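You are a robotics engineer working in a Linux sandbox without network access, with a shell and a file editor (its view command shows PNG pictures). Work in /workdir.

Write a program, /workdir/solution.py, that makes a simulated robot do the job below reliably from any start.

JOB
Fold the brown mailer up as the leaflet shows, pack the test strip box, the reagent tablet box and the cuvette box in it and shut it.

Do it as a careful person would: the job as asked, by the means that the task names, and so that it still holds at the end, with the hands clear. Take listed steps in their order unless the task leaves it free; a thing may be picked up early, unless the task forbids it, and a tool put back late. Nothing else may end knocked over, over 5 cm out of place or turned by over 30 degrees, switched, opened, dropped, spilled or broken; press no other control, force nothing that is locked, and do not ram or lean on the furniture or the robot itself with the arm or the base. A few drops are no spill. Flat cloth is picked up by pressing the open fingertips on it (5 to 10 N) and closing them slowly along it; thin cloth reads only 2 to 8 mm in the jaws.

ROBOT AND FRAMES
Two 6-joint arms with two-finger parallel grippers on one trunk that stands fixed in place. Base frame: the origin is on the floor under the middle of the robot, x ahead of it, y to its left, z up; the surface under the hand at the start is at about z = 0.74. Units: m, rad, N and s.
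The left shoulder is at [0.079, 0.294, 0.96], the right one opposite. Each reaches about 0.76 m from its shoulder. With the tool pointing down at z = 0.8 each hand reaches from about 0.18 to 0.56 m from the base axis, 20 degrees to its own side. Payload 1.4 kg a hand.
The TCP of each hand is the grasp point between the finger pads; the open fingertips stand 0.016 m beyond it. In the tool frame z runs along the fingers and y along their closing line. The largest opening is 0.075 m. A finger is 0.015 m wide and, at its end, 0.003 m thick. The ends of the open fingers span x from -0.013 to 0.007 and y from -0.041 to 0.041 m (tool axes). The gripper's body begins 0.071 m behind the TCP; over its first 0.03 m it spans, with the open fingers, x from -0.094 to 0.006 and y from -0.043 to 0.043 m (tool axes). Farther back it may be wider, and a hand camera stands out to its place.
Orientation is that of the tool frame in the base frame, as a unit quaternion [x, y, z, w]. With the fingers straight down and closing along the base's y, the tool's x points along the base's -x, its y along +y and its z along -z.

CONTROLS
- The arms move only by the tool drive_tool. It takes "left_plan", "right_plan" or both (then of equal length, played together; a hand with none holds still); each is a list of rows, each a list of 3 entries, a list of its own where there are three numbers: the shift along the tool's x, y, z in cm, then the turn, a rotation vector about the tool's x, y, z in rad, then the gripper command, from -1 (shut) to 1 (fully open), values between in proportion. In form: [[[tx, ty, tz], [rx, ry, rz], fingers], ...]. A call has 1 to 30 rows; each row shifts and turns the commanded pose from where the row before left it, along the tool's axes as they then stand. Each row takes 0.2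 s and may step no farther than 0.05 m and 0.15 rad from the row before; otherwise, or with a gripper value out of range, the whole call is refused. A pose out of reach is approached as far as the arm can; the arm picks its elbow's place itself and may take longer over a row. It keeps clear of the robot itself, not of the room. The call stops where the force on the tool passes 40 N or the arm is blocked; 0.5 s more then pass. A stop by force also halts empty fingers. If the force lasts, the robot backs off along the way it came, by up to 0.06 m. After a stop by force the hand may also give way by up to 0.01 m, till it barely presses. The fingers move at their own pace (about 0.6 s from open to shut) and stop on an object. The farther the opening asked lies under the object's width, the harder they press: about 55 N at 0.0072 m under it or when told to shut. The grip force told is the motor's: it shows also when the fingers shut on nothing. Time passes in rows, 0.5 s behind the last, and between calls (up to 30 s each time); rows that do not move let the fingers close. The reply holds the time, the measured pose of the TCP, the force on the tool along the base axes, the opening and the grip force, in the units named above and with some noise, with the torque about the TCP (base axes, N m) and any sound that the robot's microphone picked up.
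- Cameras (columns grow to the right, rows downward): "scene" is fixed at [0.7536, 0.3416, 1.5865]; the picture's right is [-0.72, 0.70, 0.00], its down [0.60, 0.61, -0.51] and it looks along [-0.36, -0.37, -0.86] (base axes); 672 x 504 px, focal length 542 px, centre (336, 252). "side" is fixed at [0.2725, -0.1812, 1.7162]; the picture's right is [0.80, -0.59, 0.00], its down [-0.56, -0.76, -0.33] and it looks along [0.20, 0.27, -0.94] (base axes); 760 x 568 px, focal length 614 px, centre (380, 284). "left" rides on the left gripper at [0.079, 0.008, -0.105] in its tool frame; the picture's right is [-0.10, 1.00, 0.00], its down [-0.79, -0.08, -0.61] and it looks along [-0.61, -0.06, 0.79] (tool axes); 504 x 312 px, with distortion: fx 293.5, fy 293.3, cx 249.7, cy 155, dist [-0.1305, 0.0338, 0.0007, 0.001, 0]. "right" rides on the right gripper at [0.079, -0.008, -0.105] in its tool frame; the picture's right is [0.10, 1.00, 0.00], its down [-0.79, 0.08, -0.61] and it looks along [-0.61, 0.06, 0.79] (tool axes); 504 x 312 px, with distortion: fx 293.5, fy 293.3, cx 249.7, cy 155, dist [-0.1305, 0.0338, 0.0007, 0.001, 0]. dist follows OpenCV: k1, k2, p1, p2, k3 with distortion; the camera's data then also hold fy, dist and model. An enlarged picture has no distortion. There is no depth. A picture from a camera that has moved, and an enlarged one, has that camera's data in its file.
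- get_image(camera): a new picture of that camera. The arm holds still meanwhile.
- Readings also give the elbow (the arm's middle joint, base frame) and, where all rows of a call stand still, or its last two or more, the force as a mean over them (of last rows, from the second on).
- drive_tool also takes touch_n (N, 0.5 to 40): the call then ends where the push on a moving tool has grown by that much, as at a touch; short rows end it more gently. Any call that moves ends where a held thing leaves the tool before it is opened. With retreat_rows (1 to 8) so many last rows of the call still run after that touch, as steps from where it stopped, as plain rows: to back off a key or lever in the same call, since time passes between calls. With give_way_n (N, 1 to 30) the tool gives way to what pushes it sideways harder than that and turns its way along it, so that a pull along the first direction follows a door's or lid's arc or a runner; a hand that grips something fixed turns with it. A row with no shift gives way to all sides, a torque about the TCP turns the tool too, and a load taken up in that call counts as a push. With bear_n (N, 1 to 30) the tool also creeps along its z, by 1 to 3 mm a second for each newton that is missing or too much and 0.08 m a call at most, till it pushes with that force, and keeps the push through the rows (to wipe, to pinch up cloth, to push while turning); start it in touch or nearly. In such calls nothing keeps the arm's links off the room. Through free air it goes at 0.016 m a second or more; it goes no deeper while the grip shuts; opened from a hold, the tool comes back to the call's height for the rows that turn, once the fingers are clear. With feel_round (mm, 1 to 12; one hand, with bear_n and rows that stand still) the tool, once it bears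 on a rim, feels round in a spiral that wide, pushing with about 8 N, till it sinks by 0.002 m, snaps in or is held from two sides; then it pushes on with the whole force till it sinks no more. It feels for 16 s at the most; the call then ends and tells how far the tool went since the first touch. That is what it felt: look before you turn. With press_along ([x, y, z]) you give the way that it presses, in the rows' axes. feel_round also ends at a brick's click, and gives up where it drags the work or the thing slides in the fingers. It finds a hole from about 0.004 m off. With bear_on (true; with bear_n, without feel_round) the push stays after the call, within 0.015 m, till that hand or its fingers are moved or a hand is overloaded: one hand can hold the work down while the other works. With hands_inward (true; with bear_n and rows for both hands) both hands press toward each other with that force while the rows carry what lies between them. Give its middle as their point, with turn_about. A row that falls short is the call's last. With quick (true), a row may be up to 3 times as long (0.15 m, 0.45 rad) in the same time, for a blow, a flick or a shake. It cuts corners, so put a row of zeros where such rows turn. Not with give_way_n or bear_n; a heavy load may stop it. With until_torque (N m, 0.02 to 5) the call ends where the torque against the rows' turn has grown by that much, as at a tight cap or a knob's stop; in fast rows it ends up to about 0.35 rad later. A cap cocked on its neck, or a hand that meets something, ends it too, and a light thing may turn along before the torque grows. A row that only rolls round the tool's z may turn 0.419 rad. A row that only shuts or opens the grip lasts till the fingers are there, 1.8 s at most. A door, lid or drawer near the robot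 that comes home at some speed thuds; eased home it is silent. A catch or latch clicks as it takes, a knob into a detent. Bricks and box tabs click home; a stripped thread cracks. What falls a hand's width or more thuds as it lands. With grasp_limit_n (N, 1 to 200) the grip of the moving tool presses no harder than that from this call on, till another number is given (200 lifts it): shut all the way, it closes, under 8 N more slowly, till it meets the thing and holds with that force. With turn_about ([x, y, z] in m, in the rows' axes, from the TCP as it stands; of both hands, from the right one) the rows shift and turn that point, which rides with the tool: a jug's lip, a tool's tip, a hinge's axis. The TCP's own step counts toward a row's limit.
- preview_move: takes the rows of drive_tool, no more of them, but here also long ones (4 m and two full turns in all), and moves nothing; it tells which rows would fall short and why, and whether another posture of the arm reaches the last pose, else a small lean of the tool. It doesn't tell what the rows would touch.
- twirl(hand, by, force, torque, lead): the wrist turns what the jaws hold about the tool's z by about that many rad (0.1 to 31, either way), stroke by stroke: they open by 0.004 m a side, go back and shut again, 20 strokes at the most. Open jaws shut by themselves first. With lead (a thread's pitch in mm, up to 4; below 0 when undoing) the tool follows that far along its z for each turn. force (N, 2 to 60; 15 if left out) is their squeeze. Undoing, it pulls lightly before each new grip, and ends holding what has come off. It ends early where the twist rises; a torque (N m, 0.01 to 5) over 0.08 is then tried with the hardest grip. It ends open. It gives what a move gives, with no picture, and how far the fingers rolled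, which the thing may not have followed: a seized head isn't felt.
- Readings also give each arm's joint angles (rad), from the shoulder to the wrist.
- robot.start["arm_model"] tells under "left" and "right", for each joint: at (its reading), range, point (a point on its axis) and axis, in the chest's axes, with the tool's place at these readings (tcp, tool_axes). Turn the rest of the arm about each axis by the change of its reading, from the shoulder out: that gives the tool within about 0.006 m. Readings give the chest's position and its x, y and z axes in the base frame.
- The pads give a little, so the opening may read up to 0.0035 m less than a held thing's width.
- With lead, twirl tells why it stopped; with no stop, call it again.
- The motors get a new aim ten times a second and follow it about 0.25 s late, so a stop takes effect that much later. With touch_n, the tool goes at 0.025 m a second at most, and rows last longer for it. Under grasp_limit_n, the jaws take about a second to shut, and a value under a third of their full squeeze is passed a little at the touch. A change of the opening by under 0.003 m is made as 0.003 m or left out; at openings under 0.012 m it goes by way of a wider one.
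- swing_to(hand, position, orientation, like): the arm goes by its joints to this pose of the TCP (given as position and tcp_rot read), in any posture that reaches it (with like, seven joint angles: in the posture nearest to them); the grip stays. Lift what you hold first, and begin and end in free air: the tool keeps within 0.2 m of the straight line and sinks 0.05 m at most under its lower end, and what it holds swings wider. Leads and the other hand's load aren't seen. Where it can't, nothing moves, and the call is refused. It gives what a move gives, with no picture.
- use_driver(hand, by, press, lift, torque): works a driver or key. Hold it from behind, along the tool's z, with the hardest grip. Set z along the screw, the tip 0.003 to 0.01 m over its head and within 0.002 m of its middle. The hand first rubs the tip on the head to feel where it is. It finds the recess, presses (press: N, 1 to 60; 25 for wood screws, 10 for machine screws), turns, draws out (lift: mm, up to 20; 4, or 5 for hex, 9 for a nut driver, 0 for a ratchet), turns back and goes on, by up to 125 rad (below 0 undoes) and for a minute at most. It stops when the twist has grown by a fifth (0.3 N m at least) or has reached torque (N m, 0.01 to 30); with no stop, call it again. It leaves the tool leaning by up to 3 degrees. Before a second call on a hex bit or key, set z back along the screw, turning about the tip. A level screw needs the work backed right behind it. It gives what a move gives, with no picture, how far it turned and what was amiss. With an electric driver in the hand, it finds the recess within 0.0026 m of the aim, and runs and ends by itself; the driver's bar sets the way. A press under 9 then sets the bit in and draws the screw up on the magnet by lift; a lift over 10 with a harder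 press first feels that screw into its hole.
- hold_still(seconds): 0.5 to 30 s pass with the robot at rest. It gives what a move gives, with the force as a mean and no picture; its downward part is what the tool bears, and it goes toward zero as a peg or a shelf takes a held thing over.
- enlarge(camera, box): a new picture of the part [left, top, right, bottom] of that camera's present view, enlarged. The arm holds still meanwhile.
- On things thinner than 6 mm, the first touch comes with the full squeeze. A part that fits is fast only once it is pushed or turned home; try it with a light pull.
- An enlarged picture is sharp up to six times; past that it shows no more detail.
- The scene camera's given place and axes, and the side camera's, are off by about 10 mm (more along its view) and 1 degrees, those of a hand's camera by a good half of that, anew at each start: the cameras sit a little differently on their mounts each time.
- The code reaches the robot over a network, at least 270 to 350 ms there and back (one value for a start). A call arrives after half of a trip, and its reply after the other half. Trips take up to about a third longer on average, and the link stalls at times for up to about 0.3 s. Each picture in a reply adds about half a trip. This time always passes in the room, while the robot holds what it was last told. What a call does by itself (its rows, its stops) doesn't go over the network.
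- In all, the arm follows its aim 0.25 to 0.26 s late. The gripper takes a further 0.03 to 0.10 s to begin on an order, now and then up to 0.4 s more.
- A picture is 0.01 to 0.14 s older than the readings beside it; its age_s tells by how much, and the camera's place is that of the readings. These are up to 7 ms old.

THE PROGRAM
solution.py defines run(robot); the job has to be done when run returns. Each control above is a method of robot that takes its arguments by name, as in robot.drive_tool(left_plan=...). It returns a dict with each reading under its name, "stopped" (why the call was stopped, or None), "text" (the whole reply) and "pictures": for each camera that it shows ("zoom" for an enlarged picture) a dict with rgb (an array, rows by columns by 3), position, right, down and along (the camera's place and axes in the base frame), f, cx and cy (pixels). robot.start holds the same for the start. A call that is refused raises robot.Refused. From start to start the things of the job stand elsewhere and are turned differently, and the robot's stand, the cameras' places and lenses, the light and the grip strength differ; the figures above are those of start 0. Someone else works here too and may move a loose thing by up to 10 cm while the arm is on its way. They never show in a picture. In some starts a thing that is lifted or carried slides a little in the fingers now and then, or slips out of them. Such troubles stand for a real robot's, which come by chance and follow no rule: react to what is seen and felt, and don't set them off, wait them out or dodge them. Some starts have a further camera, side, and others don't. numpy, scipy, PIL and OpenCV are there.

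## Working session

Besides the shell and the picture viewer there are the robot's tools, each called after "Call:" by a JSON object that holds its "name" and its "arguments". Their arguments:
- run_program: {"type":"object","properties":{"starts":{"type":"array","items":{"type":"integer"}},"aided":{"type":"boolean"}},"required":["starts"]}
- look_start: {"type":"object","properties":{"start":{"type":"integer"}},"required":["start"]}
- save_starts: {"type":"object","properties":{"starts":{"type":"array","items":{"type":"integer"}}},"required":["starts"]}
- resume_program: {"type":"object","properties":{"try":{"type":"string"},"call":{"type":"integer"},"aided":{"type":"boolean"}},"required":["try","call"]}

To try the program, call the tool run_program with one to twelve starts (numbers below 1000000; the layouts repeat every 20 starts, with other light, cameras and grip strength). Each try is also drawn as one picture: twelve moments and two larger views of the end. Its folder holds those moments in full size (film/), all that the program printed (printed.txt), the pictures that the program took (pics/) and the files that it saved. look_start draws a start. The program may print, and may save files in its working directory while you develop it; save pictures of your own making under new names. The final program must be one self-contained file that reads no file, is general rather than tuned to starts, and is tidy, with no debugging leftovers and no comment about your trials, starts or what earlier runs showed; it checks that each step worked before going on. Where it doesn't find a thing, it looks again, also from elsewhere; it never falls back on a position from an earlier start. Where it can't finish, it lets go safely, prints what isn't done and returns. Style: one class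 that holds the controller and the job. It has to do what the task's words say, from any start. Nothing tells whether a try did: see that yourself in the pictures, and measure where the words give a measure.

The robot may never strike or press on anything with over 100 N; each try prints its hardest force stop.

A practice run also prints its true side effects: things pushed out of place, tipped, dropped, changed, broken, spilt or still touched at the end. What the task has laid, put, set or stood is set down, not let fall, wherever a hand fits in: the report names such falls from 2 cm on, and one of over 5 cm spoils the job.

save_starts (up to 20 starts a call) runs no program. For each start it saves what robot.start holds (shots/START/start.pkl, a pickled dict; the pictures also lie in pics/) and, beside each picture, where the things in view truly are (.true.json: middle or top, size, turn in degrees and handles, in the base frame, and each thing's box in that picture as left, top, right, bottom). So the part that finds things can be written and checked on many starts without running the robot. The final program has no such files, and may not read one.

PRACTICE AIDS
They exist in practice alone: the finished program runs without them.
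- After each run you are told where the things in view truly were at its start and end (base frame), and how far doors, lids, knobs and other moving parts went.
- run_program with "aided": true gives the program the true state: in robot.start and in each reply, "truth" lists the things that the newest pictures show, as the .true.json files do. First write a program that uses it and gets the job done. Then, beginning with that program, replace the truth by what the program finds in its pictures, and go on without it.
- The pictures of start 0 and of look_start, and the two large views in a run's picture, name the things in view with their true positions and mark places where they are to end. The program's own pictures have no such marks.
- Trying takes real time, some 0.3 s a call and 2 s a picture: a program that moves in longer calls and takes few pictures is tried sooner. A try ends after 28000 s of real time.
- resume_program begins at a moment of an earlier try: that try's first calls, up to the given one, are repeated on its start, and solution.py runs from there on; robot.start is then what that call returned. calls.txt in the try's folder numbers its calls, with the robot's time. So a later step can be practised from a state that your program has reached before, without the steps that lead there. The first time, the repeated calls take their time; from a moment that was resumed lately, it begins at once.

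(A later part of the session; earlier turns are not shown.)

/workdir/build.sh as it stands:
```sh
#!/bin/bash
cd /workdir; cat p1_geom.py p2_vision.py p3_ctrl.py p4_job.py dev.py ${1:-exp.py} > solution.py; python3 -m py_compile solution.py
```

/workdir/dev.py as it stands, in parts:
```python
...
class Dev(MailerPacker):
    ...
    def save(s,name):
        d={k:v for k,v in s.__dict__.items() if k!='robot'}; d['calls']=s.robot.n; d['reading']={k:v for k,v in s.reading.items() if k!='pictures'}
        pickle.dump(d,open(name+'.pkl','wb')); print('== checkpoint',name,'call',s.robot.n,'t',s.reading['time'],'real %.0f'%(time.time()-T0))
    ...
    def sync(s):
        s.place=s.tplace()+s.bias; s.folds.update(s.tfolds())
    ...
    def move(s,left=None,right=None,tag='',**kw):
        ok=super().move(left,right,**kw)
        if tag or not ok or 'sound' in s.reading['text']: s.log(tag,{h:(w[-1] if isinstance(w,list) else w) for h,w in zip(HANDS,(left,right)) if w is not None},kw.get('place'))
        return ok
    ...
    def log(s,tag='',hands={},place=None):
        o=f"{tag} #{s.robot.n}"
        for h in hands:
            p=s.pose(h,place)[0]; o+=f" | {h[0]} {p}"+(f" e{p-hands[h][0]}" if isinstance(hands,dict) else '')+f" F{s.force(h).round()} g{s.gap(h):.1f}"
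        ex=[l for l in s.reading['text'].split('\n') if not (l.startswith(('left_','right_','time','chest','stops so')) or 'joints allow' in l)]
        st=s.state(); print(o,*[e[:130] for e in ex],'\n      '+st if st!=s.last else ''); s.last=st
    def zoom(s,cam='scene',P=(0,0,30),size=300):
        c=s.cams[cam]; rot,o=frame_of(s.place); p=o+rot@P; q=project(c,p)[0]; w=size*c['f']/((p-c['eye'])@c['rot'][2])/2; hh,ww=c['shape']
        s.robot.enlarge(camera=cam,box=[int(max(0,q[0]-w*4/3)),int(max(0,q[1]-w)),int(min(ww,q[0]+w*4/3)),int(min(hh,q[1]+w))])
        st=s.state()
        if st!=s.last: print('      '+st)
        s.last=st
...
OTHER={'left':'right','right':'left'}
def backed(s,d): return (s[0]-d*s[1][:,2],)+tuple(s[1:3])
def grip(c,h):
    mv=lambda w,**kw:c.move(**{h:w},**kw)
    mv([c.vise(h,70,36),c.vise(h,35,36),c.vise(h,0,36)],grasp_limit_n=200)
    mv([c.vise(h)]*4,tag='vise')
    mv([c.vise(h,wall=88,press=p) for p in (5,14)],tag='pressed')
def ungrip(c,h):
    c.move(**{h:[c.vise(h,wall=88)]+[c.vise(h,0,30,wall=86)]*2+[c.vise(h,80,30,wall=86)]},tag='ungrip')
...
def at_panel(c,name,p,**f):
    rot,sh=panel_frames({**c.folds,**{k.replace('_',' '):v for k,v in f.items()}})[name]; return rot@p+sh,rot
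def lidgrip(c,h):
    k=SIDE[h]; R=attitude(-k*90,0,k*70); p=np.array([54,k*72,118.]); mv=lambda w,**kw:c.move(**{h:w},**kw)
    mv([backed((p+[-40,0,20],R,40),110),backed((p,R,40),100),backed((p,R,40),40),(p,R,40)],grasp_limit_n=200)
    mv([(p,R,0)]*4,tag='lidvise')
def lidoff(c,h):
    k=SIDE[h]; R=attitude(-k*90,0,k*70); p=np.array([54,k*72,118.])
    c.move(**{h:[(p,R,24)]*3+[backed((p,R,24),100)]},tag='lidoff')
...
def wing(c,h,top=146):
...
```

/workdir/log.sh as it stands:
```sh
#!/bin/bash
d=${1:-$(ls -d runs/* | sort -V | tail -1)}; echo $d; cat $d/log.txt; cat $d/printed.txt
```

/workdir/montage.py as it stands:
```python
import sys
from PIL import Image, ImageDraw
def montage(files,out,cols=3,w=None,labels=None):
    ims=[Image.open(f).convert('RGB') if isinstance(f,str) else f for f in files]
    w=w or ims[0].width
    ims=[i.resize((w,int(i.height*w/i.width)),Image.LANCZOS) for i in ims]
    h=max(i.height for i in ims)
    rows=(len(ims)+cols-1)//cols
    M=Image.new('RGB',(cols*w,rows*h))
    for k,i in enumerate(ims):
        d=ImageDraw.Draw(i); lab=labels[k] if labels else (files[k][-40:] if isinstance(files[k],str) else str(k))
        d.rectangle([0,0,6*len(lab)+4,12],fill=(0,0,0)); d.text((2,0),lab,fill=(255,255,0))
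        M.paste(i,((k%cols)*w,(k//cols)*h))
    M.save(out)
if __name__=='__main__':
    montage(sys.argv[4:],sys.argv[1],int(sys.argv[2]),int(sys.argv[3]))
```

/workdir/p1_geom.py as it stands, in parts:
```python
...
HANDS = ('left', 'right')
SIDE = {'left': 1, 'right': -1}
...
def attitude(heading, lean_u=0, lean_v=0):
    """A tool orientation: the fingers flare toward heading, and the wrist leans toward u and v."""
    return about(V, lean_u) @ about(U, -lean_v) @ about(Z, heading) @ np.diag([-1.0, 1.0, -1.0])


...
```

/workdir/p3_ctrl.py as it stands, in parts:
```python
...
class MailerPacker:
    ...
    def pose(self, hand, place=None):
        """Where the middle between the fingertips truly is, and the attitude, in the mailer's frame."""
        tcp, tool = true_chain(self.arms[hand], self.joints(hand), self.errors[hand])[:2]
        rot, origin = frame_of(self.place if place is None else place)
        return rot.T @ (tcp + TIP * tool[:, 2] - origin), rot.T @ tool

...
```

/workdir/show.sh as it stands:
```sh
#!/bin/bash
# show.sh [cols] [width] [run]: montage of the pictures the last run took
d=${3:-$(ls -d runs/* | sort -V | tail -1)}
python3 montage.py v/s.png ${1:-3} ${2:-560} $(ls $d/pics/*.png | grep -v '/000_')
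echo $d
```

```bash
cd /workdir; ./log.sh | sed -E 's/ (lbe|lfe|rbe|rfe|lo|ro|li|ri|lt|rt)=[-0-9.]+//g'; ./show.sh 2 600
```

```text
runs/050_start16
ungrip #182 | l [-62.  104.4  98.9] e[-1.2 -0.6  0.9] F[ 1. -1. -3.] g29.7 
      M[-1. -1.] 0deg back=90.3 front=90.4 lw=8.2
== checkpoint tray call 183 t 380.2 real 220
lidvise #185 | l [ 51.   71.  121.2] e[-3.  -1.   3.2] F[ 0. -1.  2.] g2.1 
      M[-3.  0.] 0deg back=90.4 front=90.4 lw=3.3
behind flap #186 | r [ 74.6   0.8 207.4] e[1.  0.8 0.7] F[3. 1. 1.] g0.0 
      M[0. 0.] 0deg tilt1 z0 back=90.4 front=90.4 lw=3.4
90 #187 | r [ 29.8   3.5 183.5] e[16.3  3.5  9.9] F[ 3. -0.  8.] g0.0 
      M[-3.  1.] -2deg back=90.4 flap=44.9 front=90.4 lw=4.4 lid=1.1
top #188 | r [ 54.3   6.6 167.6] e[20.9  6.6 34.7] F[-5. -2.  9.] g0.0 
      M[-3.  2.] 0deg tilt7 z6 back=90.4 flap=82.2 front=90.4 lw=3.3 lid=6.6
      M[-3.  2.] 0deg tilt7 z6 back=90.4 flap=82.2 lw=3.3 lid=6.6
off #191 | r [ -3.2 -62.2 242.6] e[ 0.1  1.5 -0.9] F[2. 1. 0.] g0.0 
      M[-6.  0.] -1deg back=90.3 flap=46.9 front=90.4 lw=3.7
== checkpoint flap call 191 t 402.0 real 290
behind wing #193 | r [  80.  -123.3  113.7] e[ 0.6 -0.3  1.4] F[ 1. -0.  1.] g0.0 
      M[ 1. -0.] 0deg flap=46.9 lw=3.6
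top #194 | r [ 34.  -61.2 115.2] e[ 5.6 -0.4  2.6] F[-3. -1.  1.] g0.0 
      M[5. 2.] 1deg tilt1 z0 flap=46.9 lw=3.5 rw=138.7
      M[6. 3.] 1deg tilt1 z0 flap=46.9 lw=3.5 rw=139.3
off #197 | r [  16.9 -178.2  170.1] e[-0.3  0.3  0.1] F[ 4. -1. -2.] g0.0 
      M[6. 2.] 1deg back=90.3 flap=46.9 lw=3.5 rw=81.6
lidoff #198 | l [ 52.5 165.2 152.9] e[-1.5 -0.8  0.7] F[-6. -3.  1.] g24.0 
      M[0. 0.] 0deg lw=5.2 rw=81.6
== checkpoint wingR call 198 t 423.7 real 358
vise #201 | r [-51.7 -57.5  33.4] e[ 2.   0.5 -0.1] F[-1. -0.  1.] g2.4 
      M[3. 1.] 1deg back=90.3 front=90.2 lw=5.2 rw=81.6
pressed #202 | r [-55.3 -59.4  31.7] e[-0.1 -1.4 -1.8] F[ 2.  2. 11.] g2.4 
      M[3. 1.] 1deg tilt3 z2 back=90.3 front=90.2 lw=5.2 rw=81.6
behind wing #203 | l [ 75.3 123.2 116.2] e[ 0.1 -2.   3.4] F[0. 1. 3.] g0.0 
      M[0. 0.] 0deg tilt3 z2 front=90.2 lw=5.2 rw=81.6
top #204 | l [ 31.7  59.4 116.2] e[ 4.2 -1.4  4. ] F[-4.  2.  1.] g0.0 
      M[ 1. -2.] -1deg tilt2 z2 front=88.8 lw=141.5 lid=-1.5
      M[ 1. -2.] -1deg tilt2 z2 flap=46.7 front=88.8 lw=141.0 lid=-1.5
off #207 | l [ 15.6 177.9 169. ] e[-0.7 -0.7 -0.4] F[-0.  0. -1.] g0.0 
      M[ 1. -2.] -1deg tilt2 z2 back=89.5 front=88.8 lw=82.6 rw=81.6
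ungrip #208 | r [ -61.1 -106.    96.8] e[-0.4 -0.9 -1.2] F[ 1.  1. -1.] g30.3 
      M[-1.  0.] 0deg flap=46.7 front=89.0 lw=82.6 rw=81.6
== checkpoint wings call 208 t 451.3 real 425
      M[0. 0.] 0deg flap=46.7 front=89.0 lw=82.6 rw=81.6
runs/050_start16
```

```bash
cd /workdir; cat >> dev.py <<'E'
def follow(c,h,stations,gain=.7,limit=22,tag='',shift=lambda:0):
    off=np.zeros(3)
    for i,s in enumerate(stations):
        d=shift()
        c.move(**{h:(s[0]+d+off,)+tuple(s[1:])},step=8)
        e=s[0]+shift()-c.pose(h)[0]; off=off+gain*e; off*=min(1,limit/np.linalg.norm(off))
        if tag: c.log(f'{tag}{i} off{off}',{h:s})
def flap(c,h,top):
    k=SIDE[h]; mv=lambda w,**kw:c.move(**{h:w},**kw); o=OTHER[h]
    def st(a,off=5,F=0,s=43):
        p,rot=at_panel(c,'flap',[220+s,0,-off],flap=a); return (p,attitude(-k*90,np.interp(a,[0,90,130,165],[-5,-20,-35,-48]),k*45),0,F*rot[:,2])
    s0=st(0,20)
    mv([(s0[0]+[-30,k*120,30],)+s0[1:],backed(s0,45),s0],tag='behind flap')
    p0,R0=c.pose(o)
    def shift():
        p,R=c.pose(o); q=np.array([54,0,167.]); return p+R@R0.T@(q-p0)-q
    follow(c,h,[st(a,F=6.5) for a in [*np.arange(0,top,15),top,top]],tag='f',shift=shift)
    c.robot.hold_still(seconds=5); c.zoom('side',(30,0,140),300)
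    e=[st(a) for a in np.linspace(top-15,top*.6-20,4)]
    mv(e+[backed(e[-1],90)],step=20,tag='off')
E
cat > exp.py <<'E'
def run(robot):
    c=Dev(robot,'050_start16/tray.pkl'); c.sync()
    lidgrip(c,'left'); c.sync()
    flap(c,'right',160); c.sync(); c.save('flap')
    c.move(None,([20,-210,200],attitude(0,0,-48),0))
    wing(c,'right',156); c.sync()
    lidoff(c,'left'); c.sync(); c.save('wingR')
    c.move(([40,220,190],attitude(0,0,50),0),([-60,-190,150],attitude(30,0,-40),30))
    grip(c,'right'); c.sync()
    wing(c,'left',154); c.sync()
    ungrip(c,'right'); c.sync(); c.save('wings')
    c.zoom('scene',(0,0,90),350)
E
sed -i 's/^d=\(.*\); echo \$d; cat \$d\/log.txt;/d=\1; echo $d; cat $d\/log.txt | sed -E "$FILT";/' log.sh; sed -i '2i FILT=${FILT:-}' log.sh; cat > l2.sh <<'E'
#!/bin/bash
FILT='s/ (lbe|lfe|rbe|rfe|lo|ro|li|ri|lt|rt)=[-0-9.]+//g; s/ (back|front)=(89|90)\.[0-9]//g' ./log.sh $1
E
chmod +x l2.sh; ./build.sh
```

```text
(no output)
```

Call:
{"name": "resume_program", "arguments": {"try": "050_start16", "call": 183, "aided": true}}

```text
start 16: the program ran to its end; ended at 464 s after 37 calls; force stops 0; side effects: none; picture: runs/051_start16/film.png
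truly, at the start (base frame, m): brown mailer middle [0.356, 0.009, 0.741], turned -85.0 degrees; test strip box middle [0.516, 0.378, 0.748], turned 173.0 degrees; brown mailer inside top [0.36, 0.01, 0.743], turned -85.0 degrees; reagent tablet box middle [0.301, 0.296, 0.749], turned -110.0 degrees; cuvette box middle [0.278, -0.244, 0.748], turned -64.0 degrees; brown mailer right outer wall middle [0.367, -0.119, 0.741], turned to -0.0 degrees (shut 90.0, open 0.0); brown mailer right front ear middle [0.284, -0.117, 0.741], turned to -0.0 degrees (shut 90.0, open 0.0); brown mailer right wall top middle [0.371, -0.153, 0.741], turned to 0.0 degrees (shut 90.0, open 0.0); brown mailer left inner wall middle [0.338, 0.204, 0.741], turned to 0.0 degrees (shut 90.0, open 0.0); brown mailer right inner wall middle [0.374, -0.186, 0.741], turned to 0.0 degrees (shut 90.0, open 0.0); brown mailer front wall middle [0.272, 0.002, 0.741], turned to 0.0 degrees (shut 90.0, open 0.0); brown mailer right back ear middle [0.449, -0.102, 0.741], turned to 0.0 degrees (shut 90.0, open 0.0); brown mailer left wall top middle [0.341, 0.171, 0.741], turned to 0.0 degrees (shut 90.0, open 0.0); brown mailer back wall middle [0.44, 0.017, 0.741], turned to -0.0 degrees (shut 90.0, open 0.0); brown mailer left outer wall middle [0.344, 0.138, 0.741], turned to -0.0 degrees (shut 90.0, open 0.0); brown mailer left back ear middle [0.428, 0.135, 0.741], turned to 0.0 degrees (shut 90.0, open 0.0)
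truly, at the end (base frame, m): brown mailer middle [0.404, -0.005, 0.741], turned -89.0 degrees; test strip box middle [0.516, 0.378, 0.748], turned 173.0 degrees; brown mailer inside top [0.408, -0.005, 0.743], turned -89.0 degrees; reagent tablet box middle [0.301, 0.296, 0.749], turned -110.0 degrees; cuvette box middle [0.25, -0.258, 0.748], turned -47.0 degrees; brown mailer right wall top middle [0.406, -0.1, 0.803], turned to 82.9 degrees (shut 90.0, open 0.0); brown mailer right outer wall middle [0.406, -0.104, 0.772], turned to 89.6 degrees (shut 90.0, open 0.0); brown mailer right lid wing middle [0.439, -0.089, 0.856], turned to 96.8 degrees (shut 90.0, open 0.0); brown mailer right inner wall middle [0.406, -0.096, 0.773], turned to 96.4 degrees (shut 90.0, open 0.0); brown mailer right back ear middle [0.437, -0.099, 0.771], turned to 89.5 degrees (shut 90.0, open 0.0); brown mailer left lid wing middle [0.435, 0.084, 0.856], turned to 87.2 degrees (shut 90.0, open 0.0); brown mailer front wall middle [0.35, -0.006, 0.772], turned to 89.0 degrees (shut 90.0, open 0.0); brown mailer left wall top middle [0.402, 0.09, 0.803], turned to 79.7 degrees (shut 90.0, open 0.0); brown mailer tuck flap middle [0.433, -0.004, 0.908], turned to 88.9 degrees (shut 90.0, open 0.0); brown mailer lid middle [0.459, -0.004, 0.855], turned to -0.0 degrees (shut 90.0, open 0.0); brown mailer left outer wall middle [0.402, 0.093, 0.772], turned to 89.6 degrees (shut 90.0, open 0.0)
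truly, parts that move: brown mailer right outer wall turns from 90 (shut) to 0 (open) degrees: -0 at the start, -0 to 89.6 on the way, 89.6 at the end; brown mailer right front ear turns from 90 (shut) to 0 (open) degrees: -0 at the start, -0 to 89.5 on the way, 89.5 at the end; brown mailer right wall top turns from 90 (shut) to 0 (open) degrees: 0 at the start, 0 to 82.9 on the way, 82.9 at the end; brown mailer left inner wall turns from 90 (shut) to 0 (open) degrees: 0 at the start, 0 to 99.5 on the way, 99.5 at the end; brown mailer right inner wall turns from 90 (shut) to 0 (open) degrees: 0 at the start, 0 to 96.5 on the way, 96.4 at the end; brown mailer front wall turns from 90 (shut) to 0 (open) degrees: 0 at the start, 0 to 90.4 on the way, 89 at the end; brown mailer right back ear turns from 90 (shut) to 0 (open) degrees: 0 at the start, 0 to 89.5 on the way, 89.5 at the end; brown mailer left wall top turns from 90 (shut) to 0 (open) degrees: 0 at the start, 0 to 79.7 on the way, 79.7 at the end
```

```bash
cd /workdir; ./l2.sh; ./show.sh 2 600
```

```text
runs/051_start16
lidvise #185 | l [ 51.3  70.9 121. ] e[-2.7 -1.1  3. ] F[ 1. -0.  1.] g2.1 
      M[-3.  0.] 0deg lw=3.3
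behind flap #186 | r [ 74.2   0.7 212. ] e[0.6 0.7 1.3] F[-1. -0.  0.] g0.0 
      M[0. 0.] 0deg lw=3.4
f0 off[ 7.5 -1.   2.9] #187 | r [ 45.7   1.2 206.9] e[-12.8   1.2  -3.7] F[8. 1. 2.] g0.0 
      M[-2.  1.] -1deg flap=10.9 lw=4.1
f1 off[ 8.2 -1.6  5.4] #188 | r [ 41.8  -0.  208.1] e[-5.3 -0.  -2.5] F[10.  3.  1.] g0.0 
      M[-4. -1.] -2deg flap=12.1 lw=4.2
f2 off[ 5.3 -2.2  6.9] #189 | r [ 34.  -1. 208.] e[-2.2 -1.   0.2] F[8. 2. 1.] g0.0 
      M[-7. -3.] -3deg tilt1 z2 flap=17.5 lw=4.5
f3 off[-0.1 -2.7  5.6] #190 | r [ 25.9  -1.7 206.4] e[-0.4 -1.7  4.1] F[9. 3. 1.] g0.0 
      M[-10.  -3.] -3deg tilt1 z2 flap=24.4 lw=4.6
f4 off[-7.2 -3.3  0.7] #191 | r [ 18.2  -1.8 202.6] e[ 0.  -1.8  8.3] F[7. 3. 4.] g0.0 
      M[-13.  -3.] -3deg tilt1 z2 flap=30.3 lw=4.6
f5 off[-8.8 -3.7 -2. ] #192 | r [  4.7  -2.1 189.7] e[-7.7 -2.1  5.2] F[5. 3. 3.] g0.0 
      M[-12.  -3.] -3deg tilt1 z2 flap=59.7 lw=4.5
f6 off[-1.9 -0.1 -0.1] #193 | r [ -5.5  -6.2 171.3] e[-14.9  -6.2  -2.3] F[ 2. -0.  4.] g0.0 
      M[-8. -1.] -2deg tilt2 z2 flap=90.6 lw=3.7 lid=1.7
f7 off[5.8 5.8 7.5] #194 | r [ -3.9  -8.6 151.7] e[-13.2  -8.6 -10.5] F[-2. -2.  1.] g0.0 
      M[-4.  1.] -1deg tilt2 z2 flap=109.6 lw=3.5 lid=2.5
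f8 off[ 8.3  9.1 11.8] #195 | r [ 10.1  -4.1 145.7] e[-2.1 -4.1 -5.5] F[-2. -1.  3.] g0.0 
      M[4. 3.] 0deg tilt1 z2 flap=118.1 lw=3.4 lid=2.5
f9 off[ 5.5  9.3 12.3] #196 | r [ 24.8   0.6 141.6] e[7.  0.6 0.2] F[-5. -2.  3.] g0.0 
      M[7. 4.] 0deg tilt1 z2 flap=130.9 lw=3.2 lid=2.5
f10 off[ 3.1  8.9 10.7] #197 | r [ 34.3   1.5 136.3] e[8.6 1.5 3.1] F[-4. -2.  2.] g0.0 
      M[11.  4.] 1deg tilt1 z2 flap=143.2 lw=3.0 lid=2.5
f11 off[2.1 8.6 7.9] #198 | r [ 41.8   2.2 134. ] e[9.8 2.2 4.9] F[-5.  0.  3.] g0.0 
      M[17.  5.] 1deg flap=148.7 lw=2.8 lid=2.9
f12 off[0.5 8.1 5.9] #199 | r [ 44.6   3.  133.1] e[12.5  3.   4. ] F[-9. -5.  5.] g0.0 
      M[19.  6.] 2deg tilt1 z2 flap=149.0 lw=2.7 lid=4.6
      M[20.  6.] 2deg tilt1 z2 flap=149.1 lw=2.6 lid=4.7
off #202 | r [ -6.  -62.7 242.2] e[ 1.1  0.9 -2.2] F[ 1. -0. -2.] g0.0 
      M[9. 3.] 0deg flap=89.0 lw=3.0 lid=1.4
== checkpoint flap call 202 t 414.4 real 97
behind wing #204 | r [  77.9 -122.6  114.6] e[0.5 0.4 1.4] F[ 2. -1.  1.] g0.0 
      M[-2.  0.] 0deg flap=89.0 lw=3.2 lid=1.1
top #205 | r [ 37.  -57.4 112.1] e[ 5.6 -0.6  0.2] F[ 2. -1. -1.] g0.0 
      M[-4.  1.] 1deg flap=89.0 lw=3.1 lid=0.9 rw=165.0
      M[-4.  0.] 1deg flap=89.0 lw=3.1 lid=0.9 rw=164.6
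off #208 | r [  15.1 -177.8  167.9] e[-0.1  0.8 -1. ] F[ 1.  0. -2.] g0.0 
      M[-4.  0.] 0deg flap=89.0 lw=3.2 rw=96.8
lidoff #209 | l [ 51.6 164.6 153.3] e[-2.4 -1.4  1.1] F[-5. -3.  1.] g24.0 
      M[0. 0.] 0deg flap=89.0 lw=5.2 rw=96.8
== checkpoint wingR call 209 t 436.3 real 139
vise #212 | r [-52.5 -58.5  31.8] e[ 1.3 -0.5 -1.7] F[-0.  1.  1.] g2.4 
      M[ 2. -0.] 1deg flap=89.0 lw=5.2 rw=96.8
pressed #213 | r [-55.6 -60.7  29.7] e[-0.5 -2.7 -3.8] F[ 1.  2. 15.] g2.4 
      M[ 2. -0.] 1deg tilt3 z2 flap=89.0 lw=5.2 rw=96.8
behind wing #214 | l [ 73.6 123.3 115.8] e[-1.3 -1.9  3. ] F[2. 1. 2.] g0.0 
      M[0. 0.] 0deg tilt3 z4 lw=5.2 rw=96.8
top #215 | l [ 35.4  56.7 115.8] e[ 4.2 -0.8  3.7] F[-4.  1.  2.] g0.0 
      M[-0. -1.] -1deg tilt1 z2 flap=89.0 front=88.5 lw=149.3 lid=-1.6
      M[ 1. -2.] -1deg tilt1 z2 flap=89.0 front=88.5 lw=148.7 lid=-1.6
off #218 | l [ 14.2 178.6 168.5] e[-1.9 -0.  -0.7] F[-0. -1. -1.] g0.0 
      M[-0. -2.] -1deg tilt1 z2 front=88.7 lw=87.2 rw=96.8
ungrip #219 | r [ -59.5 -106.2   94.7] e[ 1.2 -1.2 -3.3] F[ 2.  0. -3.] g30.3 
      M[1. 1.] 0deg flap=88.9 lw=87.2 rw=96.8
== checkpoint wings call 219 t 463.6 real 190
      M[0. 0.] 0deg flap=88.9 lw=87.2 rw=96.8
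runs/051_start16
```

```bash
cd /workdir; cat >> dev.py <<'E'
def vblock(c,h,L,f,s,r,lu=None,F=(0,0,0),lv=15):
    k=SIDE[h]
    B=at_panel(c,'flap',[220+s,0,-.5],lid=L,flap=f,back=90)[0]; A=at_panel(c,'lid',[220-r,0,-.5],lid=L,back=90)[0]
    d=A-B; 
    if lu is None: lu=-np.degrees(np.arctan2(d[2],d[0]))
    R=attitude(-k*90,lu,k*lv); y=R[:,1]*np.sign(R[0,1]); w=d@y
    return (B+y*w/2,R,w,np.array(F,float))
E
cat > exp.py <<'E'
def run(robot):
    c=Dev(robot,'051_start16/wings.pkl'); c.sync(); h='right'; mv=lambda w,**kw:c.move(**{h:w},**kw)
    def F(L): return -260/105/np.sin(np.radians(L+13))*np.array([np.sin(np.radians(13)),0,np.cos(np.radians(13))])
    s=vblock(c,h,0,90,9,3,-5); s=(s[0],s[1],16)
    c.move(([60,220,100],attitude(0,0,58),0),[([-60,-120,210],s[1],16),backed(s,40),backed(s,6)],tag='over')
    mv([vblock(c,h,0,100,9,3,-5,F(0)*[0,0,1])]*2,step=4,tag='press')
    for L in (6,14,22,30,40,50):
        mv([vblock(c,h,L,103,9+L*.3,3+L*.3,-5-L*.35,F(L))],step=5,tag=f'L{L}')
    c.zoom('scene',(0,0,80),260)
    Rb=attitude(0,0,58)
    c.move([([90,150,50],Rb,0),([90,60,42],Rb,0),([63,60,42],Rb,0)],tag='backstop')
    for L,f in ((54,108),(56,114),(60,114),(65,112),(70,108)):
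        mv([vblock(c,h,L,f,26,22,None,(1,0,-3.5))]*2,step=4,tag=f'L{L} {f}')
        if L in (60,70): c.zoom('scene',(0,0,80),260)
    c.save('in')
    R=attitude(90,-25,-15)
    for L in (75,80,85,88,90):
        p=at_panel(c,'lid',[205,0,-1],lid=L,back=90)[0]; y=R[:,1]*np.sign(R[0,1])
        mv([(p-y*25,R,50,(0,0,-4))] if L==75 else [(p-y*25,R,50,(0,0,-5))],step=4,tag=f'L{L}')
    c.zoom('scene',(0,0,80),260)
E
./build.sh
```

```text
(no output)
```

Call:
{"name": "resume_program", "arguments": {"try": "051_start16", "call": 219, "aided": true}}

```text
start 16: the program ran to its end; ended at 498 s after 23 calls; force stops 0; side effects: kit box back is still touched; kit box flap is still touched; picture: runs/052_start16/film.png
truly, at the start (base frame, m): brown mailer middle [0.356, 0.009, 0.741], turned -85.0 degrees; test strip box middle [0.516, 0.378, 0.748], turned 173.0 degrees; brown mailer inside top [0.36, 0.01, 0.743], turned -85.0 degrees; reagent tablet box middle [0.301, 0.296, 0.749], turned -110.0 degrees; cuvette box middle [0.278, -0.244, 0.748], turned -64.0 degrees; brown mailer right outer wall middle [0.367, -0.119, 0.741], turned to -0.0 degrees (shut 90.0, open 0.0); brown mailer right front ear middle [0.284, -0.117, 0.741], turned to -0.0 degrees (shut 90.0, open 0.0); brown mailer right wall top middle [0.371, -0.153, 0.741], turned to 0.0 degrees (shut 90.0, open 0.0); brown mailer left inner wall middle [0.338, 0.204, 0.741], turned to 0.0 degrees (shut 90.0, open 0.0); brown mailer right inner wall middle [0.374, -0.186, 0.741], turned to 0.0 degrees (shut 90.0, open 0.0); brown mailer front wall middle [0.272, 0.002, 0.741], turned to 0.0 degrees (shut 90.0, open 0.0); brown mailer right back ear middle [0.449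, -0.102, 0.741], turned to 0.0 degrees (shut 90.0, open 0.0); brown mailer left wall top middle [0.341, 0.171, 0.741], turned to 0.0 degrees (shut 90.0, open 0.0); brown mailer back wall middle [0.44, 0.017, 0.741], turned to -0.0 degrees (shut 90.0, open 0.0); brown mailer left outer wall middle [0.344, 0.138, 0.741], turned to -0.0 degrees (shut 90.0, open 0.0); brown mailer left back ear middle [0.428, 0.135, 0.741], turned to 0.0 degrees (shut 90.0, open 0.0)
truly, at the end (base frame, m): brown mailer middle [0.421, 0.016, 0.741], turned -62.0 degrees; test strip box middle [0.516, 0.378, 0.748], turned 173.0 degrees; brown mailer inside top [0.425, 0.018, 0.743], turned -62.0 degrees; reagent tablet box middle [0.301, 0.296, 0.749], turned -110.0 degrees; cuvette box middle [0.25, -0.258, 0.748], turned -47.0 degrees; brown mailer back wall middle [0.468, 0.041, 0.772], turned to 91.2 degrees (shut 90.0, open 0.0); brown mailer front wall middle [0.373, -0.01, 0.772], turned to 89.5 degrees (shut 90.0, open 0.0); brown mailer lid middle [0.436, 0.023, 0.841], turned to 42.1 degrees (shut 90.0, open 0.0); brown mailer tuck flap middle [0.387, -0.002, 0.859], turned to 92.1 degrees (shut 90.0, open 0.0); brown mailer left inner wall middle [0.378, 0.096, 0.774], turned to 99.6 degrees (shut 90.0, open 0.0); brown mailer left wall top middle [0.377, 0.1, 0.803], turned to 79.6 degrees (shut 90.0, open 0.0); brown mailer left lid wing middle [0.38, 0.093, 0.826], turned to 87.8 degrees (shut 90.0, open 0.0); brown mailer left outer wall middle [0.375, 0.103, 0.772], turned to 89.6 degrees (shut 90.0, open 0.0); brown mailer right back ear middle [0.492, -0.054, 0.77], turned to 89.5 degrees (shut 90.0, open 0.0); brown mailer right lid wing middle [0.461, -0.059,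 0.826], turned to 96.6 degrees (shut 90.0, open 0.0); brown mailer right inner wall middle [0.464, -0.065, 0.773], turned to 96.4 degrees (shut 90.0, open 0.0)
truly, parts that move: brown mailer right outer wall turns from 90 (shut) to 0 (open) degrees: -0 at the start, -0 to 89.6 on the way, 89.6 at the end; brown mailer right front ear turns from 90 (shut) to 0 (open) degrees: -0 at the start, -0 to 89.5 on the way, 89.5 at the end; brown mailer right wall top turns from 90 (shut) to 0 (open) degrees: 0 at the start, 0 to 82.9 on the way, 82.9 at the end; brown mailer left inner wall turns from 90 (shut) to 0 (open) degrees: 0 at the start, 0 to 99.6 on the way, 99.6 at the end; brown mailer right inner wall turns from 90 (shut) to 0 (open) degrees: 0 at the start, 0 to 96.5 on the way, 96.4 at the end; brown mailer front wall turns from 90 (shut) to 0 (open) degrees: 0 at the start, 0 to 90.4 on the way, 89.5 at the end; brown mailer right back ear turns from 90 (shut) to 0 (open) degrees: 0 at the start, 0 to 89.5 on the way, 89.5 at the end; brown mailer left wall top turns from 90 (shut) to 0 (open) degrees: 0 at the start, 0 to 79.7 on the way, 79.6 at the end
```

```bash
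cd /workdir; ./l2.sh; ./show.sh 2 600
```

```text
runs/052_start16
over #220 | l [ 58.6 219.  101.3] e[-1.4 -1.   1.3] F[-1.  0.  1.] g0.0 | r [ 50.6  -1.5 176. ] e[0.9 0.1 0.3] F[-6. -4. -3.] g16.2 
      M[0. 0.] 0deg flap=88.9 lw=87.2 rw=96.8
press #221 | r [ 48.2  -2.8 165.3] e[-2.  -2.8 -3.1] F[ 2.  1. 11.] g11.4 
      M[0. 0.] 0deg tilt1 z0 flap=97.0 lw=87.2 rw=96.8
L6 #222 | r [ 34.   -2.8 164.3] e[-4.6 -2.8 -1.8] F[ 3.  3. 12.] g11.4 
      M[0. 0.] 0deg flap=97.4 lw=87.2 lid=6.2 rw=96.7
L14 #223 | r [ 23.2  -2.6 162.2] e[-0.4 -2.6  0.7] F[ 2.  1. 11.] g15.6 
      M[0. 0.] 0deg flap=97.4 lw=87.2 lid=9.8 rw=96.7
L22 #224 | r [ 14.7  -3.  158.6] e[ 4.9 -3.   4. ] F[ 0. -1. 13.] g18.6 
      M[0. 0.] 0deg flap=97.4 lw=87.2 lid=13.4 rw=96.7
L30 #225 | r [  8.3  -2.6 154.9] e[10.8 -2.6  9.4] F[-3. -3. 19.] g21.9 
      M[0. 0.] 0deg flap=97.4 lw=87.2 lid=16.0 rw=96.7
L40 #226 | r [-16.8  -4.5 129.2] e[-1.3 -4.5 -2.4] F[-1.  1.  3.] g26.1 
      M[20.  3.] 7deg back=91.1 flap=90.7 lw=87.9 lid=45.0 rw=96.7
L50 #227 | r [-28.7  -4.8 110.9] e[-3.3 -4.8 -4.3] F[1. 2. 2.] g30.0 
      M[24.  4.] 7deg back=91.2 flap=90.3 lw=88.2 lid=56.7 rw=96.7
backstop #229 | l [66.7 59.5 43.7] e[ 3.7 -0.5  1.7] F[ 7.  1. -3.] g0.0 
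      M[20.  8.] 17deg back=91.3 flap=89.9 lw=88.2 lid=57.1 rw=96.7
L54 108 #230 | r [-31.5  -7.8 101.7] e[-5.1 -7.8 -4.8] F[-4. -2.  3.] g32.7 
      M[21. 11.] 19deg back=91.3 flap=89.5 lw=88.4 lid=62.0 rw=96.7
L56 114 #231 | r [-31.9  -8.3  97.4] e[-5.3 -8.3 -5.9] F[-0.  2.  2.] g29.7 
      M[21. 11.] 19deg back=91.3 flap=89.5 lw=88.4 lid=64.3 rw=96.7
L60 114 #232 | r [-33.6  -8.4  91.4] e[-4.4 -8.4 -6.2] F[-1.  0.  3.] g29.7 
      M[21. 11.] 19deg back=91.3 flap=89.5 lw=88.5 lid=67.2 rw=96.7
L65 112 #234 | r [-35.9  -8.9  84.1] e[-3.5 -8.9 -6.1] F[-2. -2.  4.] g29.7 
      M[21. 11.] 19deg back=91.3 flap=89.5 lw=88.6 lid=70.5 rw=96.7
L70 108 #235 | r [-38.2  -8.7  76.6] e[-2.7 -8.7 -6. ] F[-3. -2.  4.] g32.7 
      M[21. 12.] 21deg back=91.3 flap=86.0 lw=88.7 lid=73.9 rw=96.6
== checkpoint in call 236 t 490.1 real 264
L75 #237 | r [-58.7  -4.8  71.9] e[-3.7 -4.8 -5.8] F[-2. -3.  1.] g49.8 
      M[18. 21.] 26deg back=91.3 flap=87.5 lw=88.4 lid=62.5 rw=96.6
L80 #238 | r [-62.8  -6.2  63.6] e[-5.9 -6.2 -6.5] F[-0.  0.  2.] g49.8 
      M[18. 21.] 27deg back=91.3 flap=93.6 lw=88.3 lid=57.9 rw=96.6
L85 #239 | r [-64.3  -6.3  55.4] e[-6.2 -6.3 -6.9] F[-1. -0.  2.] g49.8 
      M[18. 21.] 27deg back=91.3 flap=98.2 lw=88.2 lid=56.3 rw=96.6
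L88 #240 | r [-64.8  -5.6  50.6] e[-6.3 -5.6 -7. ] F[-1. -1.  1.] g49.8 
      M[17. 21.] 27deg back=91.2 flap=91.7 lw=87.8 lid=42.2 rw=96.6
L90 #241 | r [-64.8  -6.   48.2] e[-6.2 -6.  -6.2] F[-0. -0.  3.] g49.8 
      M[17. 21.] 27deg back=91.2 flap=92.1 lw=87.8 lid=42.1 rw=96.6
runs/052_start16
```

View /workdir/v/s.png

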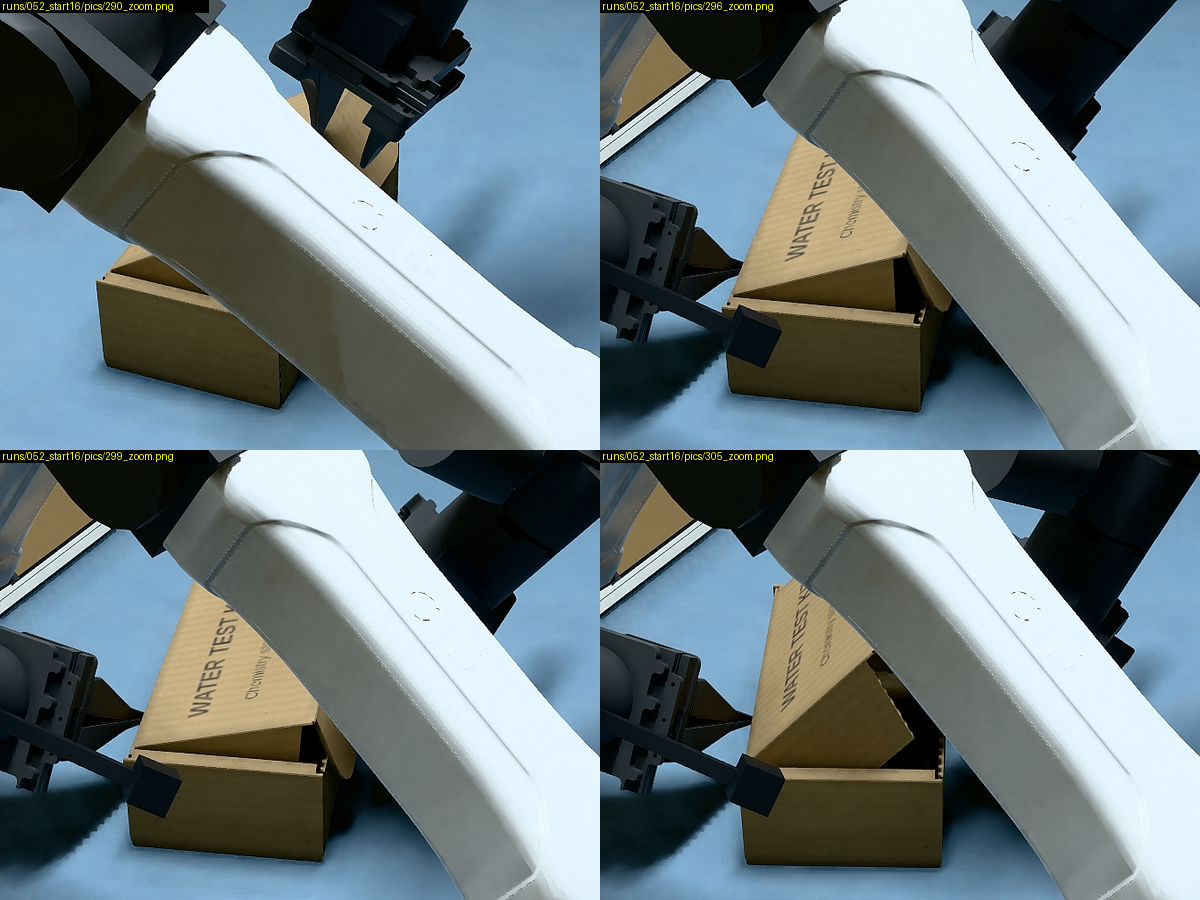

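```bash
cd /workdir
cat >> dev.py <<'E'
def straddle(c,h,L,f,F=0,out=0,up=0,w=56):
    k=SIDE[h]; R=attitude(k*18,-12-L*.3,k*28); y=k*R[:,1]
    p=at_panel(c,'flap',[220+11,0,0],lid=L,flap=f,back=90)[0]; p[1]=k*(84.5+out)-y[1]*w
    return (p+y*w/2+up*Z,R,w,F*np.array([-.12,0,-1]))
def capture(c):
    both=lambda *S,**kw: c.move(*[[straddle(c,h,*s) for s in S] for h in HANDS],**kw)
    both((0,70,0,45,45),(0,70,0,18,22),(0,70,0,18,4),tag='over')
    both((0,80,2,16),(0,85,3,8),(0,88,3,0),step=5,tag='in'); c.zoom('side',(30,0,140),300)
    for L,f,F in ((0,95,5.5),(6,93,5.5),(12,90,4.5),(20,85,3.5),(28,80,2.7),(36,76,2.3)):
        both((L,f,F),step=5,tag=f'L{L}')
    c.robot.hold_still(seconds=2)
    both((33,76,0,10,0),(28,65,0,20,15),(28,65,0,50,60),tag='off')
E
cat > exp.py <<'E'
def run(robot):
    c=Dev(robot,'050_start16/wings.pkl'); c.sync()
    c.move(([0,170,230],attitude(18,-12,28),56),[([-50,-140,170],attitude(45,-5,-33),56),([0,-170,230],attitude(-18,-12,-28),56)])
    capture(c); c.sync(); c.save('captured'); c.zoom('scene',(0,0,80),260)
E
./build.sh
```

```text
(no output)
```

Call:
{"name": "resume_program", "arguments": {"try": "050_start16", "call": 208, "aided": true}}

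```text
start 16: the program ran to its end; ended at 473 s after 13 calls; force stops 0; side effects: none; picture: runs/053_start16/film.png
truly, at the start (base frame, m): brown mailer middle [0.356, 0.009, 0.741], turned -85.0 degrees; test strip box middle [0.516, 0.378, 0.748], turned 173.0 degrees; brown mailer inside top [0.36, 0.01, 0.743], turned -85.0 degrees; reagent tablet box middle [0.301, 0.296, 0.749], turned -110.0 degrees; cuvette box middle [0.278, -0.244, 0.748], turned -64.0 degrees; brown mailer right outer wall middle [0.367, -0.119, 0.741], turned to -0.0 degrees (shut 90.0, open 0.0); brown mailer right front ear middle [0.284, -0.117, 0.741], turned to -0.0 degrees (shut 90.0, open 0.0); brown mailer right wall top middle [0.371, -0.153, 0.741], turned to 0.0 degrees (shut 90.0, open 0.0); brown mailer left inner wall middle [0.338, 0.204, 0.741], turned to 0.0 degrees (shut 90.0, open 0.0); brown mailer right inner wall middle [0.374, -0.186, 0.741], turned to 0.0 degrees (shut 90.0, open 0.0); brown mailer front wall middle [0.272, 0.002, 0.741], turned to 0.0 degrees (shut 90.0, open 0.0); brown mailer right back ear middle [0.449, -0.102, 0.741], turned to 0.0 degrees (shut 90.0, open 0.0); brown mailer left wall top middle [0.341, 0.171, 0.741], turned to 0.0 degrees (shut 90.0, open 0.0); brown mailer back wall middle [0.44, 0.017, 0.741], turned to -0.0 degrees (shut 90.0, open 0.0); brown mailer left outer wall middle [0.344, 0.138, 0.741], turned to -0.0 degrees (shut 90.0, open 0.0); brown mailer left back ear middle [0.428, 0.135, 0.741], turned to 0.0 degrees (shut 90.0, open 0.0)
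truly, at the end (base frame, m): brown mailer middle [0.374, -0.007, 0.741], turned -89.0 degrees; test strip box middle [0.516, 0.378, 0.748], turned 173.0 degrees; brown mailer inside top [0.378, -0.007, 0.743], turned -89.0 degrees; reagent tablet box middle [0.301, 0.296, 0.749], turned -110.0 degrees; cuvette box middle [0.25, -0.258, 0.748], turned -47.0 degrees; brown mailer right lid wing middle [0.389, -0.097, 0.844], turned to 81.7 degrees (shut 90.0, open 0.0); brown mailer left lid wing middle [0.385, 0.083, 0.844], turned to 82.7 degrees (shut 90.0, open 0.0); brown mailer tuck flap middle [0.364, -0.008, 0.91], turned to 46.9 degrees (shut 90.0, open 0.0); brown mailer right wall top middle [0.376, -0.103, 0.803], turned to 82.9 degrees (shut 90.0, open 0.0); brown mailer left wall top middle [0.372, 0.088, 0.803], turned to 79.7 degrees (shut 90.0, open 0.0); brown mailer lid middle [0.408, -0.007, 0.851], turned to 20.0 degrees (shut 90.0, open 0.0); brown mailer right inner wall middle [0.376, -0.099, 0.773], turned to 96.4 degrees (shut 90.0, open 0.0); brown mailer right outer wall middle [0.376, -0.106, 0.772], turned to 89.6 degrees (shut 90.0, open 0.0); brown mailer left inner wall middle [0.372, 0.084, 0.774], turned to 99.5 degrees (shut 90.0, open 0.0); brown mailer left outer wall middle [0.372, 0.091, 0.772], turned to 89.6 degrees (shut 90.0, open 0.0); brown mailer right back ear middle [0.406, -0.102, 0.77], turned to 89.5 degrees (shut 90.0, open 0.0)
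truly, parts that move: brown mailer right outer wall turns from 90 (shut) to 0 (open) degrees: -0 at the start, -0 to 89.6 on the way, 89.6 at the end; brown mailer right front ear turns from 90 (shut) to 0 (open) degrees: -0 at the start, -0 to 89.5 on the way, 89.5 at the end; brown mailer right wall top turns from 90 (shut) to 0 (open) degrees: 0 at the start, 0 to 82.9 on the way, 82.9 at the end; brown mailer left inner wall turns from 90 (shut) to 0 (open) degrees: 0 at the start, 0 to 99.5 on the way, 99.5 at the end; brown mailer right inner wall turns from 90 (shut) to 0 (open) degrees: 0 at the start, 0 to 96.5 on the way, 96.4 at the end; brown mailer front wall turns from 90 (shut) to 0 (open) degrees: 0 at the start, 0 to 90.4 on the way, 89 at the end; brown mailer right back ear turns from 90 (shut) to 0 (open) degrees: 0 at the start, 0 to 89.5 on the way, 89.5 at the end; brown mailer left wall top turns from 90 (shut) to 0 (open) degrees: 0 at the start, 0 to 79.7 on the way, 79.7 at the end
```

```bash
cd /workdir; ./l2.sh; ./show.sh 2 600
```

```text
runs/053_start16
over #210 | l [ 36.9  77.7 166.9] e[-1.5 -1.3  4.3] F[ 1. -1.  1.] g55.5 | r [ 38.5 -77.5 165.6] e[0.2 1.4 3. ] F[ 1. -0.  1.] g56.4 
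      M[ 1. -0.] 0deg flap=50.0 lw=82.6 lid=2.1 rw=81.6
in #211 | l [ 33.6  65.4 152.8] e[-3.6  4.4 -2.6] F[-1.  1.  1.] g55.5 | r [ 35.  -65.  152.2] e[-2.2 -4.  -3.1] F[-1. -2.  0.] g56.4 
      M[-12.  -1.] 0deg flap=46.9 lw=85.0 lid=3.8 rw=82.9
L0 #213 | l [ 32.4  65.5 151.4] e[-4.7  4.5 -2.6] F[-4.  4.  4.] g55.8 | r [ 33.9 -65.3 151.4] e[-3.2 -4.3 -2.6] F[ 2. -1.  5.] g56.4 
      M[-12.  -1.] 0deg flap=46.9 lw=85.4 lid=4.3 rw=83.5
L6 #214 | l [ 21.   65.5 149.8] e[-5.5  4.5 -2.7] F[3. 3. 7.] g55.8 | r [ 22.  -65.  149.6] e[-4.5 -4.  -2.8] F[ 2. -3.  7.] g56.4 
      M[-12.  -1.] 0deg flap=46.9 lw=86.4 lid=10.3 rw=85.0
L12 #215 | l [ 11.5  65.2 148.1] e[-4.6  4.2 -1.9] F[3. 2. 4.] g55.8 | r [ 12.9 -64.9 147.9] e[-3.3 -3.9 -2.2] F[ 1. -3.  6.] g56.4 
      M[-12.  -1.] 0deg flap=46.9 lw=87.6 lid=15.1 rw=86.2
L20 #216 | l [ -1.6  64.7 143.1] e[-4.3  3.7 -2.1] F[4. 1. 3.] g55.8 | r [ -0.9 -64.6 142.9] e[-3.6 -3.6 -2.3] F[ 1. -4.  4.] g56.4 
      M[-12.  -1.] 0deg flap=46.9 lw=89.5 lid=23.5 rw=87.7
L28 #217 | l [-13.7  64.1 136.6] e[-3.7  3.1 -1.9] F[4. 2. 4.] g55.8 | r [-12.9 -64.6 137. ] e[-2.9 -3.6 -1.5] F[ 1. -2.  4.] g56.4 
      M[-12.  -1.] 0deg flap=46.9 lw=90.8 lid=31.2 rw=89.0
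L36 #218 | l [-26.1  64.4 127.8] e[-4.5  3.4 -2.1] F[ 3. -1.  1.] g55.8 | r [-25.  -63.6 127.7] e[-3.4 -2.6 -2.1] F[ 3. -2.  4.] g56.4 
      M[-12.   0.] 0deg flap=46.9 lw=91.6 lid=39.9 rw=90.6
off #220 | l [-11.2 110.7 201.6] e[-1.1 -0.3  0.2] F[ 0. -1. -2.] g55.5 | r [  -9.2 -109.7  200.6] e[ 0.9  1.3 -0.8] F[-1. -0. -2.] g56.4 
      M[-25.  -1.] 0deg flap=46.9 lw=82.7 lid=20.0 rw=81.7
== checkpoint captured call 220 t 472.7 real 256
      M[0. 0.] 0deg flap=46.9 lw=82.7 lid=20.0 rw=81.7
runs/053_start16
```

```bash
cd /workdir
cat >> dev.py <<'E'
def vblock(c,h,L,f,s,lu,F=(0,0,0),lv=25,v=15,slack=0):
    k=SIDE[h]; R=attitude(-k*90,lu,k*lv); y=R[:,1]*np.sign(R[0,1])
    B=at_panel(c,'flap',[220+s,v,0],lid=L,flap=f,back=90)[0]; A,rot=at_panel(c,'lid',[220,0,0],lid=L,back=90); n=rot[:,2]
    w=((A-B)@n)/(y@n)+slack
    return (B+y*w/2+(6*np.sin(np.radians(lv)))*Z,R,w,np.array(F,float))
def close(c,h='right',o='left'):
    mv=lambda w,**kw:c.move(**{h:w},**kw); Rb=attitude(0,0,58)
    s=vblock(c,h,0,100,22,-4,slack=5)
    c.move([([70,230,90],Rb,0),([95,150,50],Rb,0),([85,28,42],Rb,0),([63,28,42],Rb,0)],[([-40,-110,230],s[1],s[2]),(s[0]+[0,-10,40],)+s[1:3],(s[0]+[0,0,22],)+s[1:3]],tag='over')
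    mv([s[:3]+([0,0,-7],)],step=5,tag='press')
    for L,Fu,Fz in ((5,-1.5,-8),(12,-1.5,-7),(20,-1,-5.5),(30,-.8,-4),(40,-.5,-3.5),(48,0,-3)):
        mv([vblock(c,h,L,max(101-L,74),22,-4,(Fu,0,Fz))],step=5,tag=f'L{L}')
    c.save('V'); c.zoom('scene',(0,0,80),260)
    for L,f,s,lu,Fu,Fz in ((50,80,26,-12,1,-3.5),(52,92,30,-20,2.5,-4),(53,104,32,-25,4,-4.5),(54,113,32,-25,4.7,-4.8),(60,113,30,-25,4.7,-4.8),(66,112,24,-25,5,-5)):
        c.move([([63,28,42],Rb,0,-max(Fu-1.5,0)*U)]*2,[vblock(c,h,L,f,s,lu,(Fu,0,Fz))]*2,step=4,tag=f'L{L} {f}')
        if L in (54,66): c.zoom('scene',(0,0,80),260)
    c.save('in')
E
cat > exp.py <<'E'
def run(robot):
    c=Dev(robot,'050_start16/tray.pkl'); c.sync()
    lidgrip(c,'left'); c.sync()
    flap(c,'right',112); c.sync(); c.save('flap')
    c.move(None,([20,-210,200],attitude(0,0,-48),0))
    lidoff(c,'left'); c.sync()
    c.move(([-60,190,150],attitude(-80,0,40),30)); c.sync()
    grip(c,'left'); c.sync()
    wing(c,'right',158); c.sync()
    ungrip(c,'left'); c.sync(); c.save('wingR')
    c.move([([-50,170,150],attitude(-45,0,45),0),([40,220,190],attitude(0,0,50),0)],([-60,-190,150],attitude(30,0,-40),30))
    grip(c,'right'); c.sync()
    wing(c,'left',158); c.sync()
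    ungrip(c,'right'); c.sync(); c.save('wings')
    close(c)
E
./build.sh
```

```text
(no output)
```

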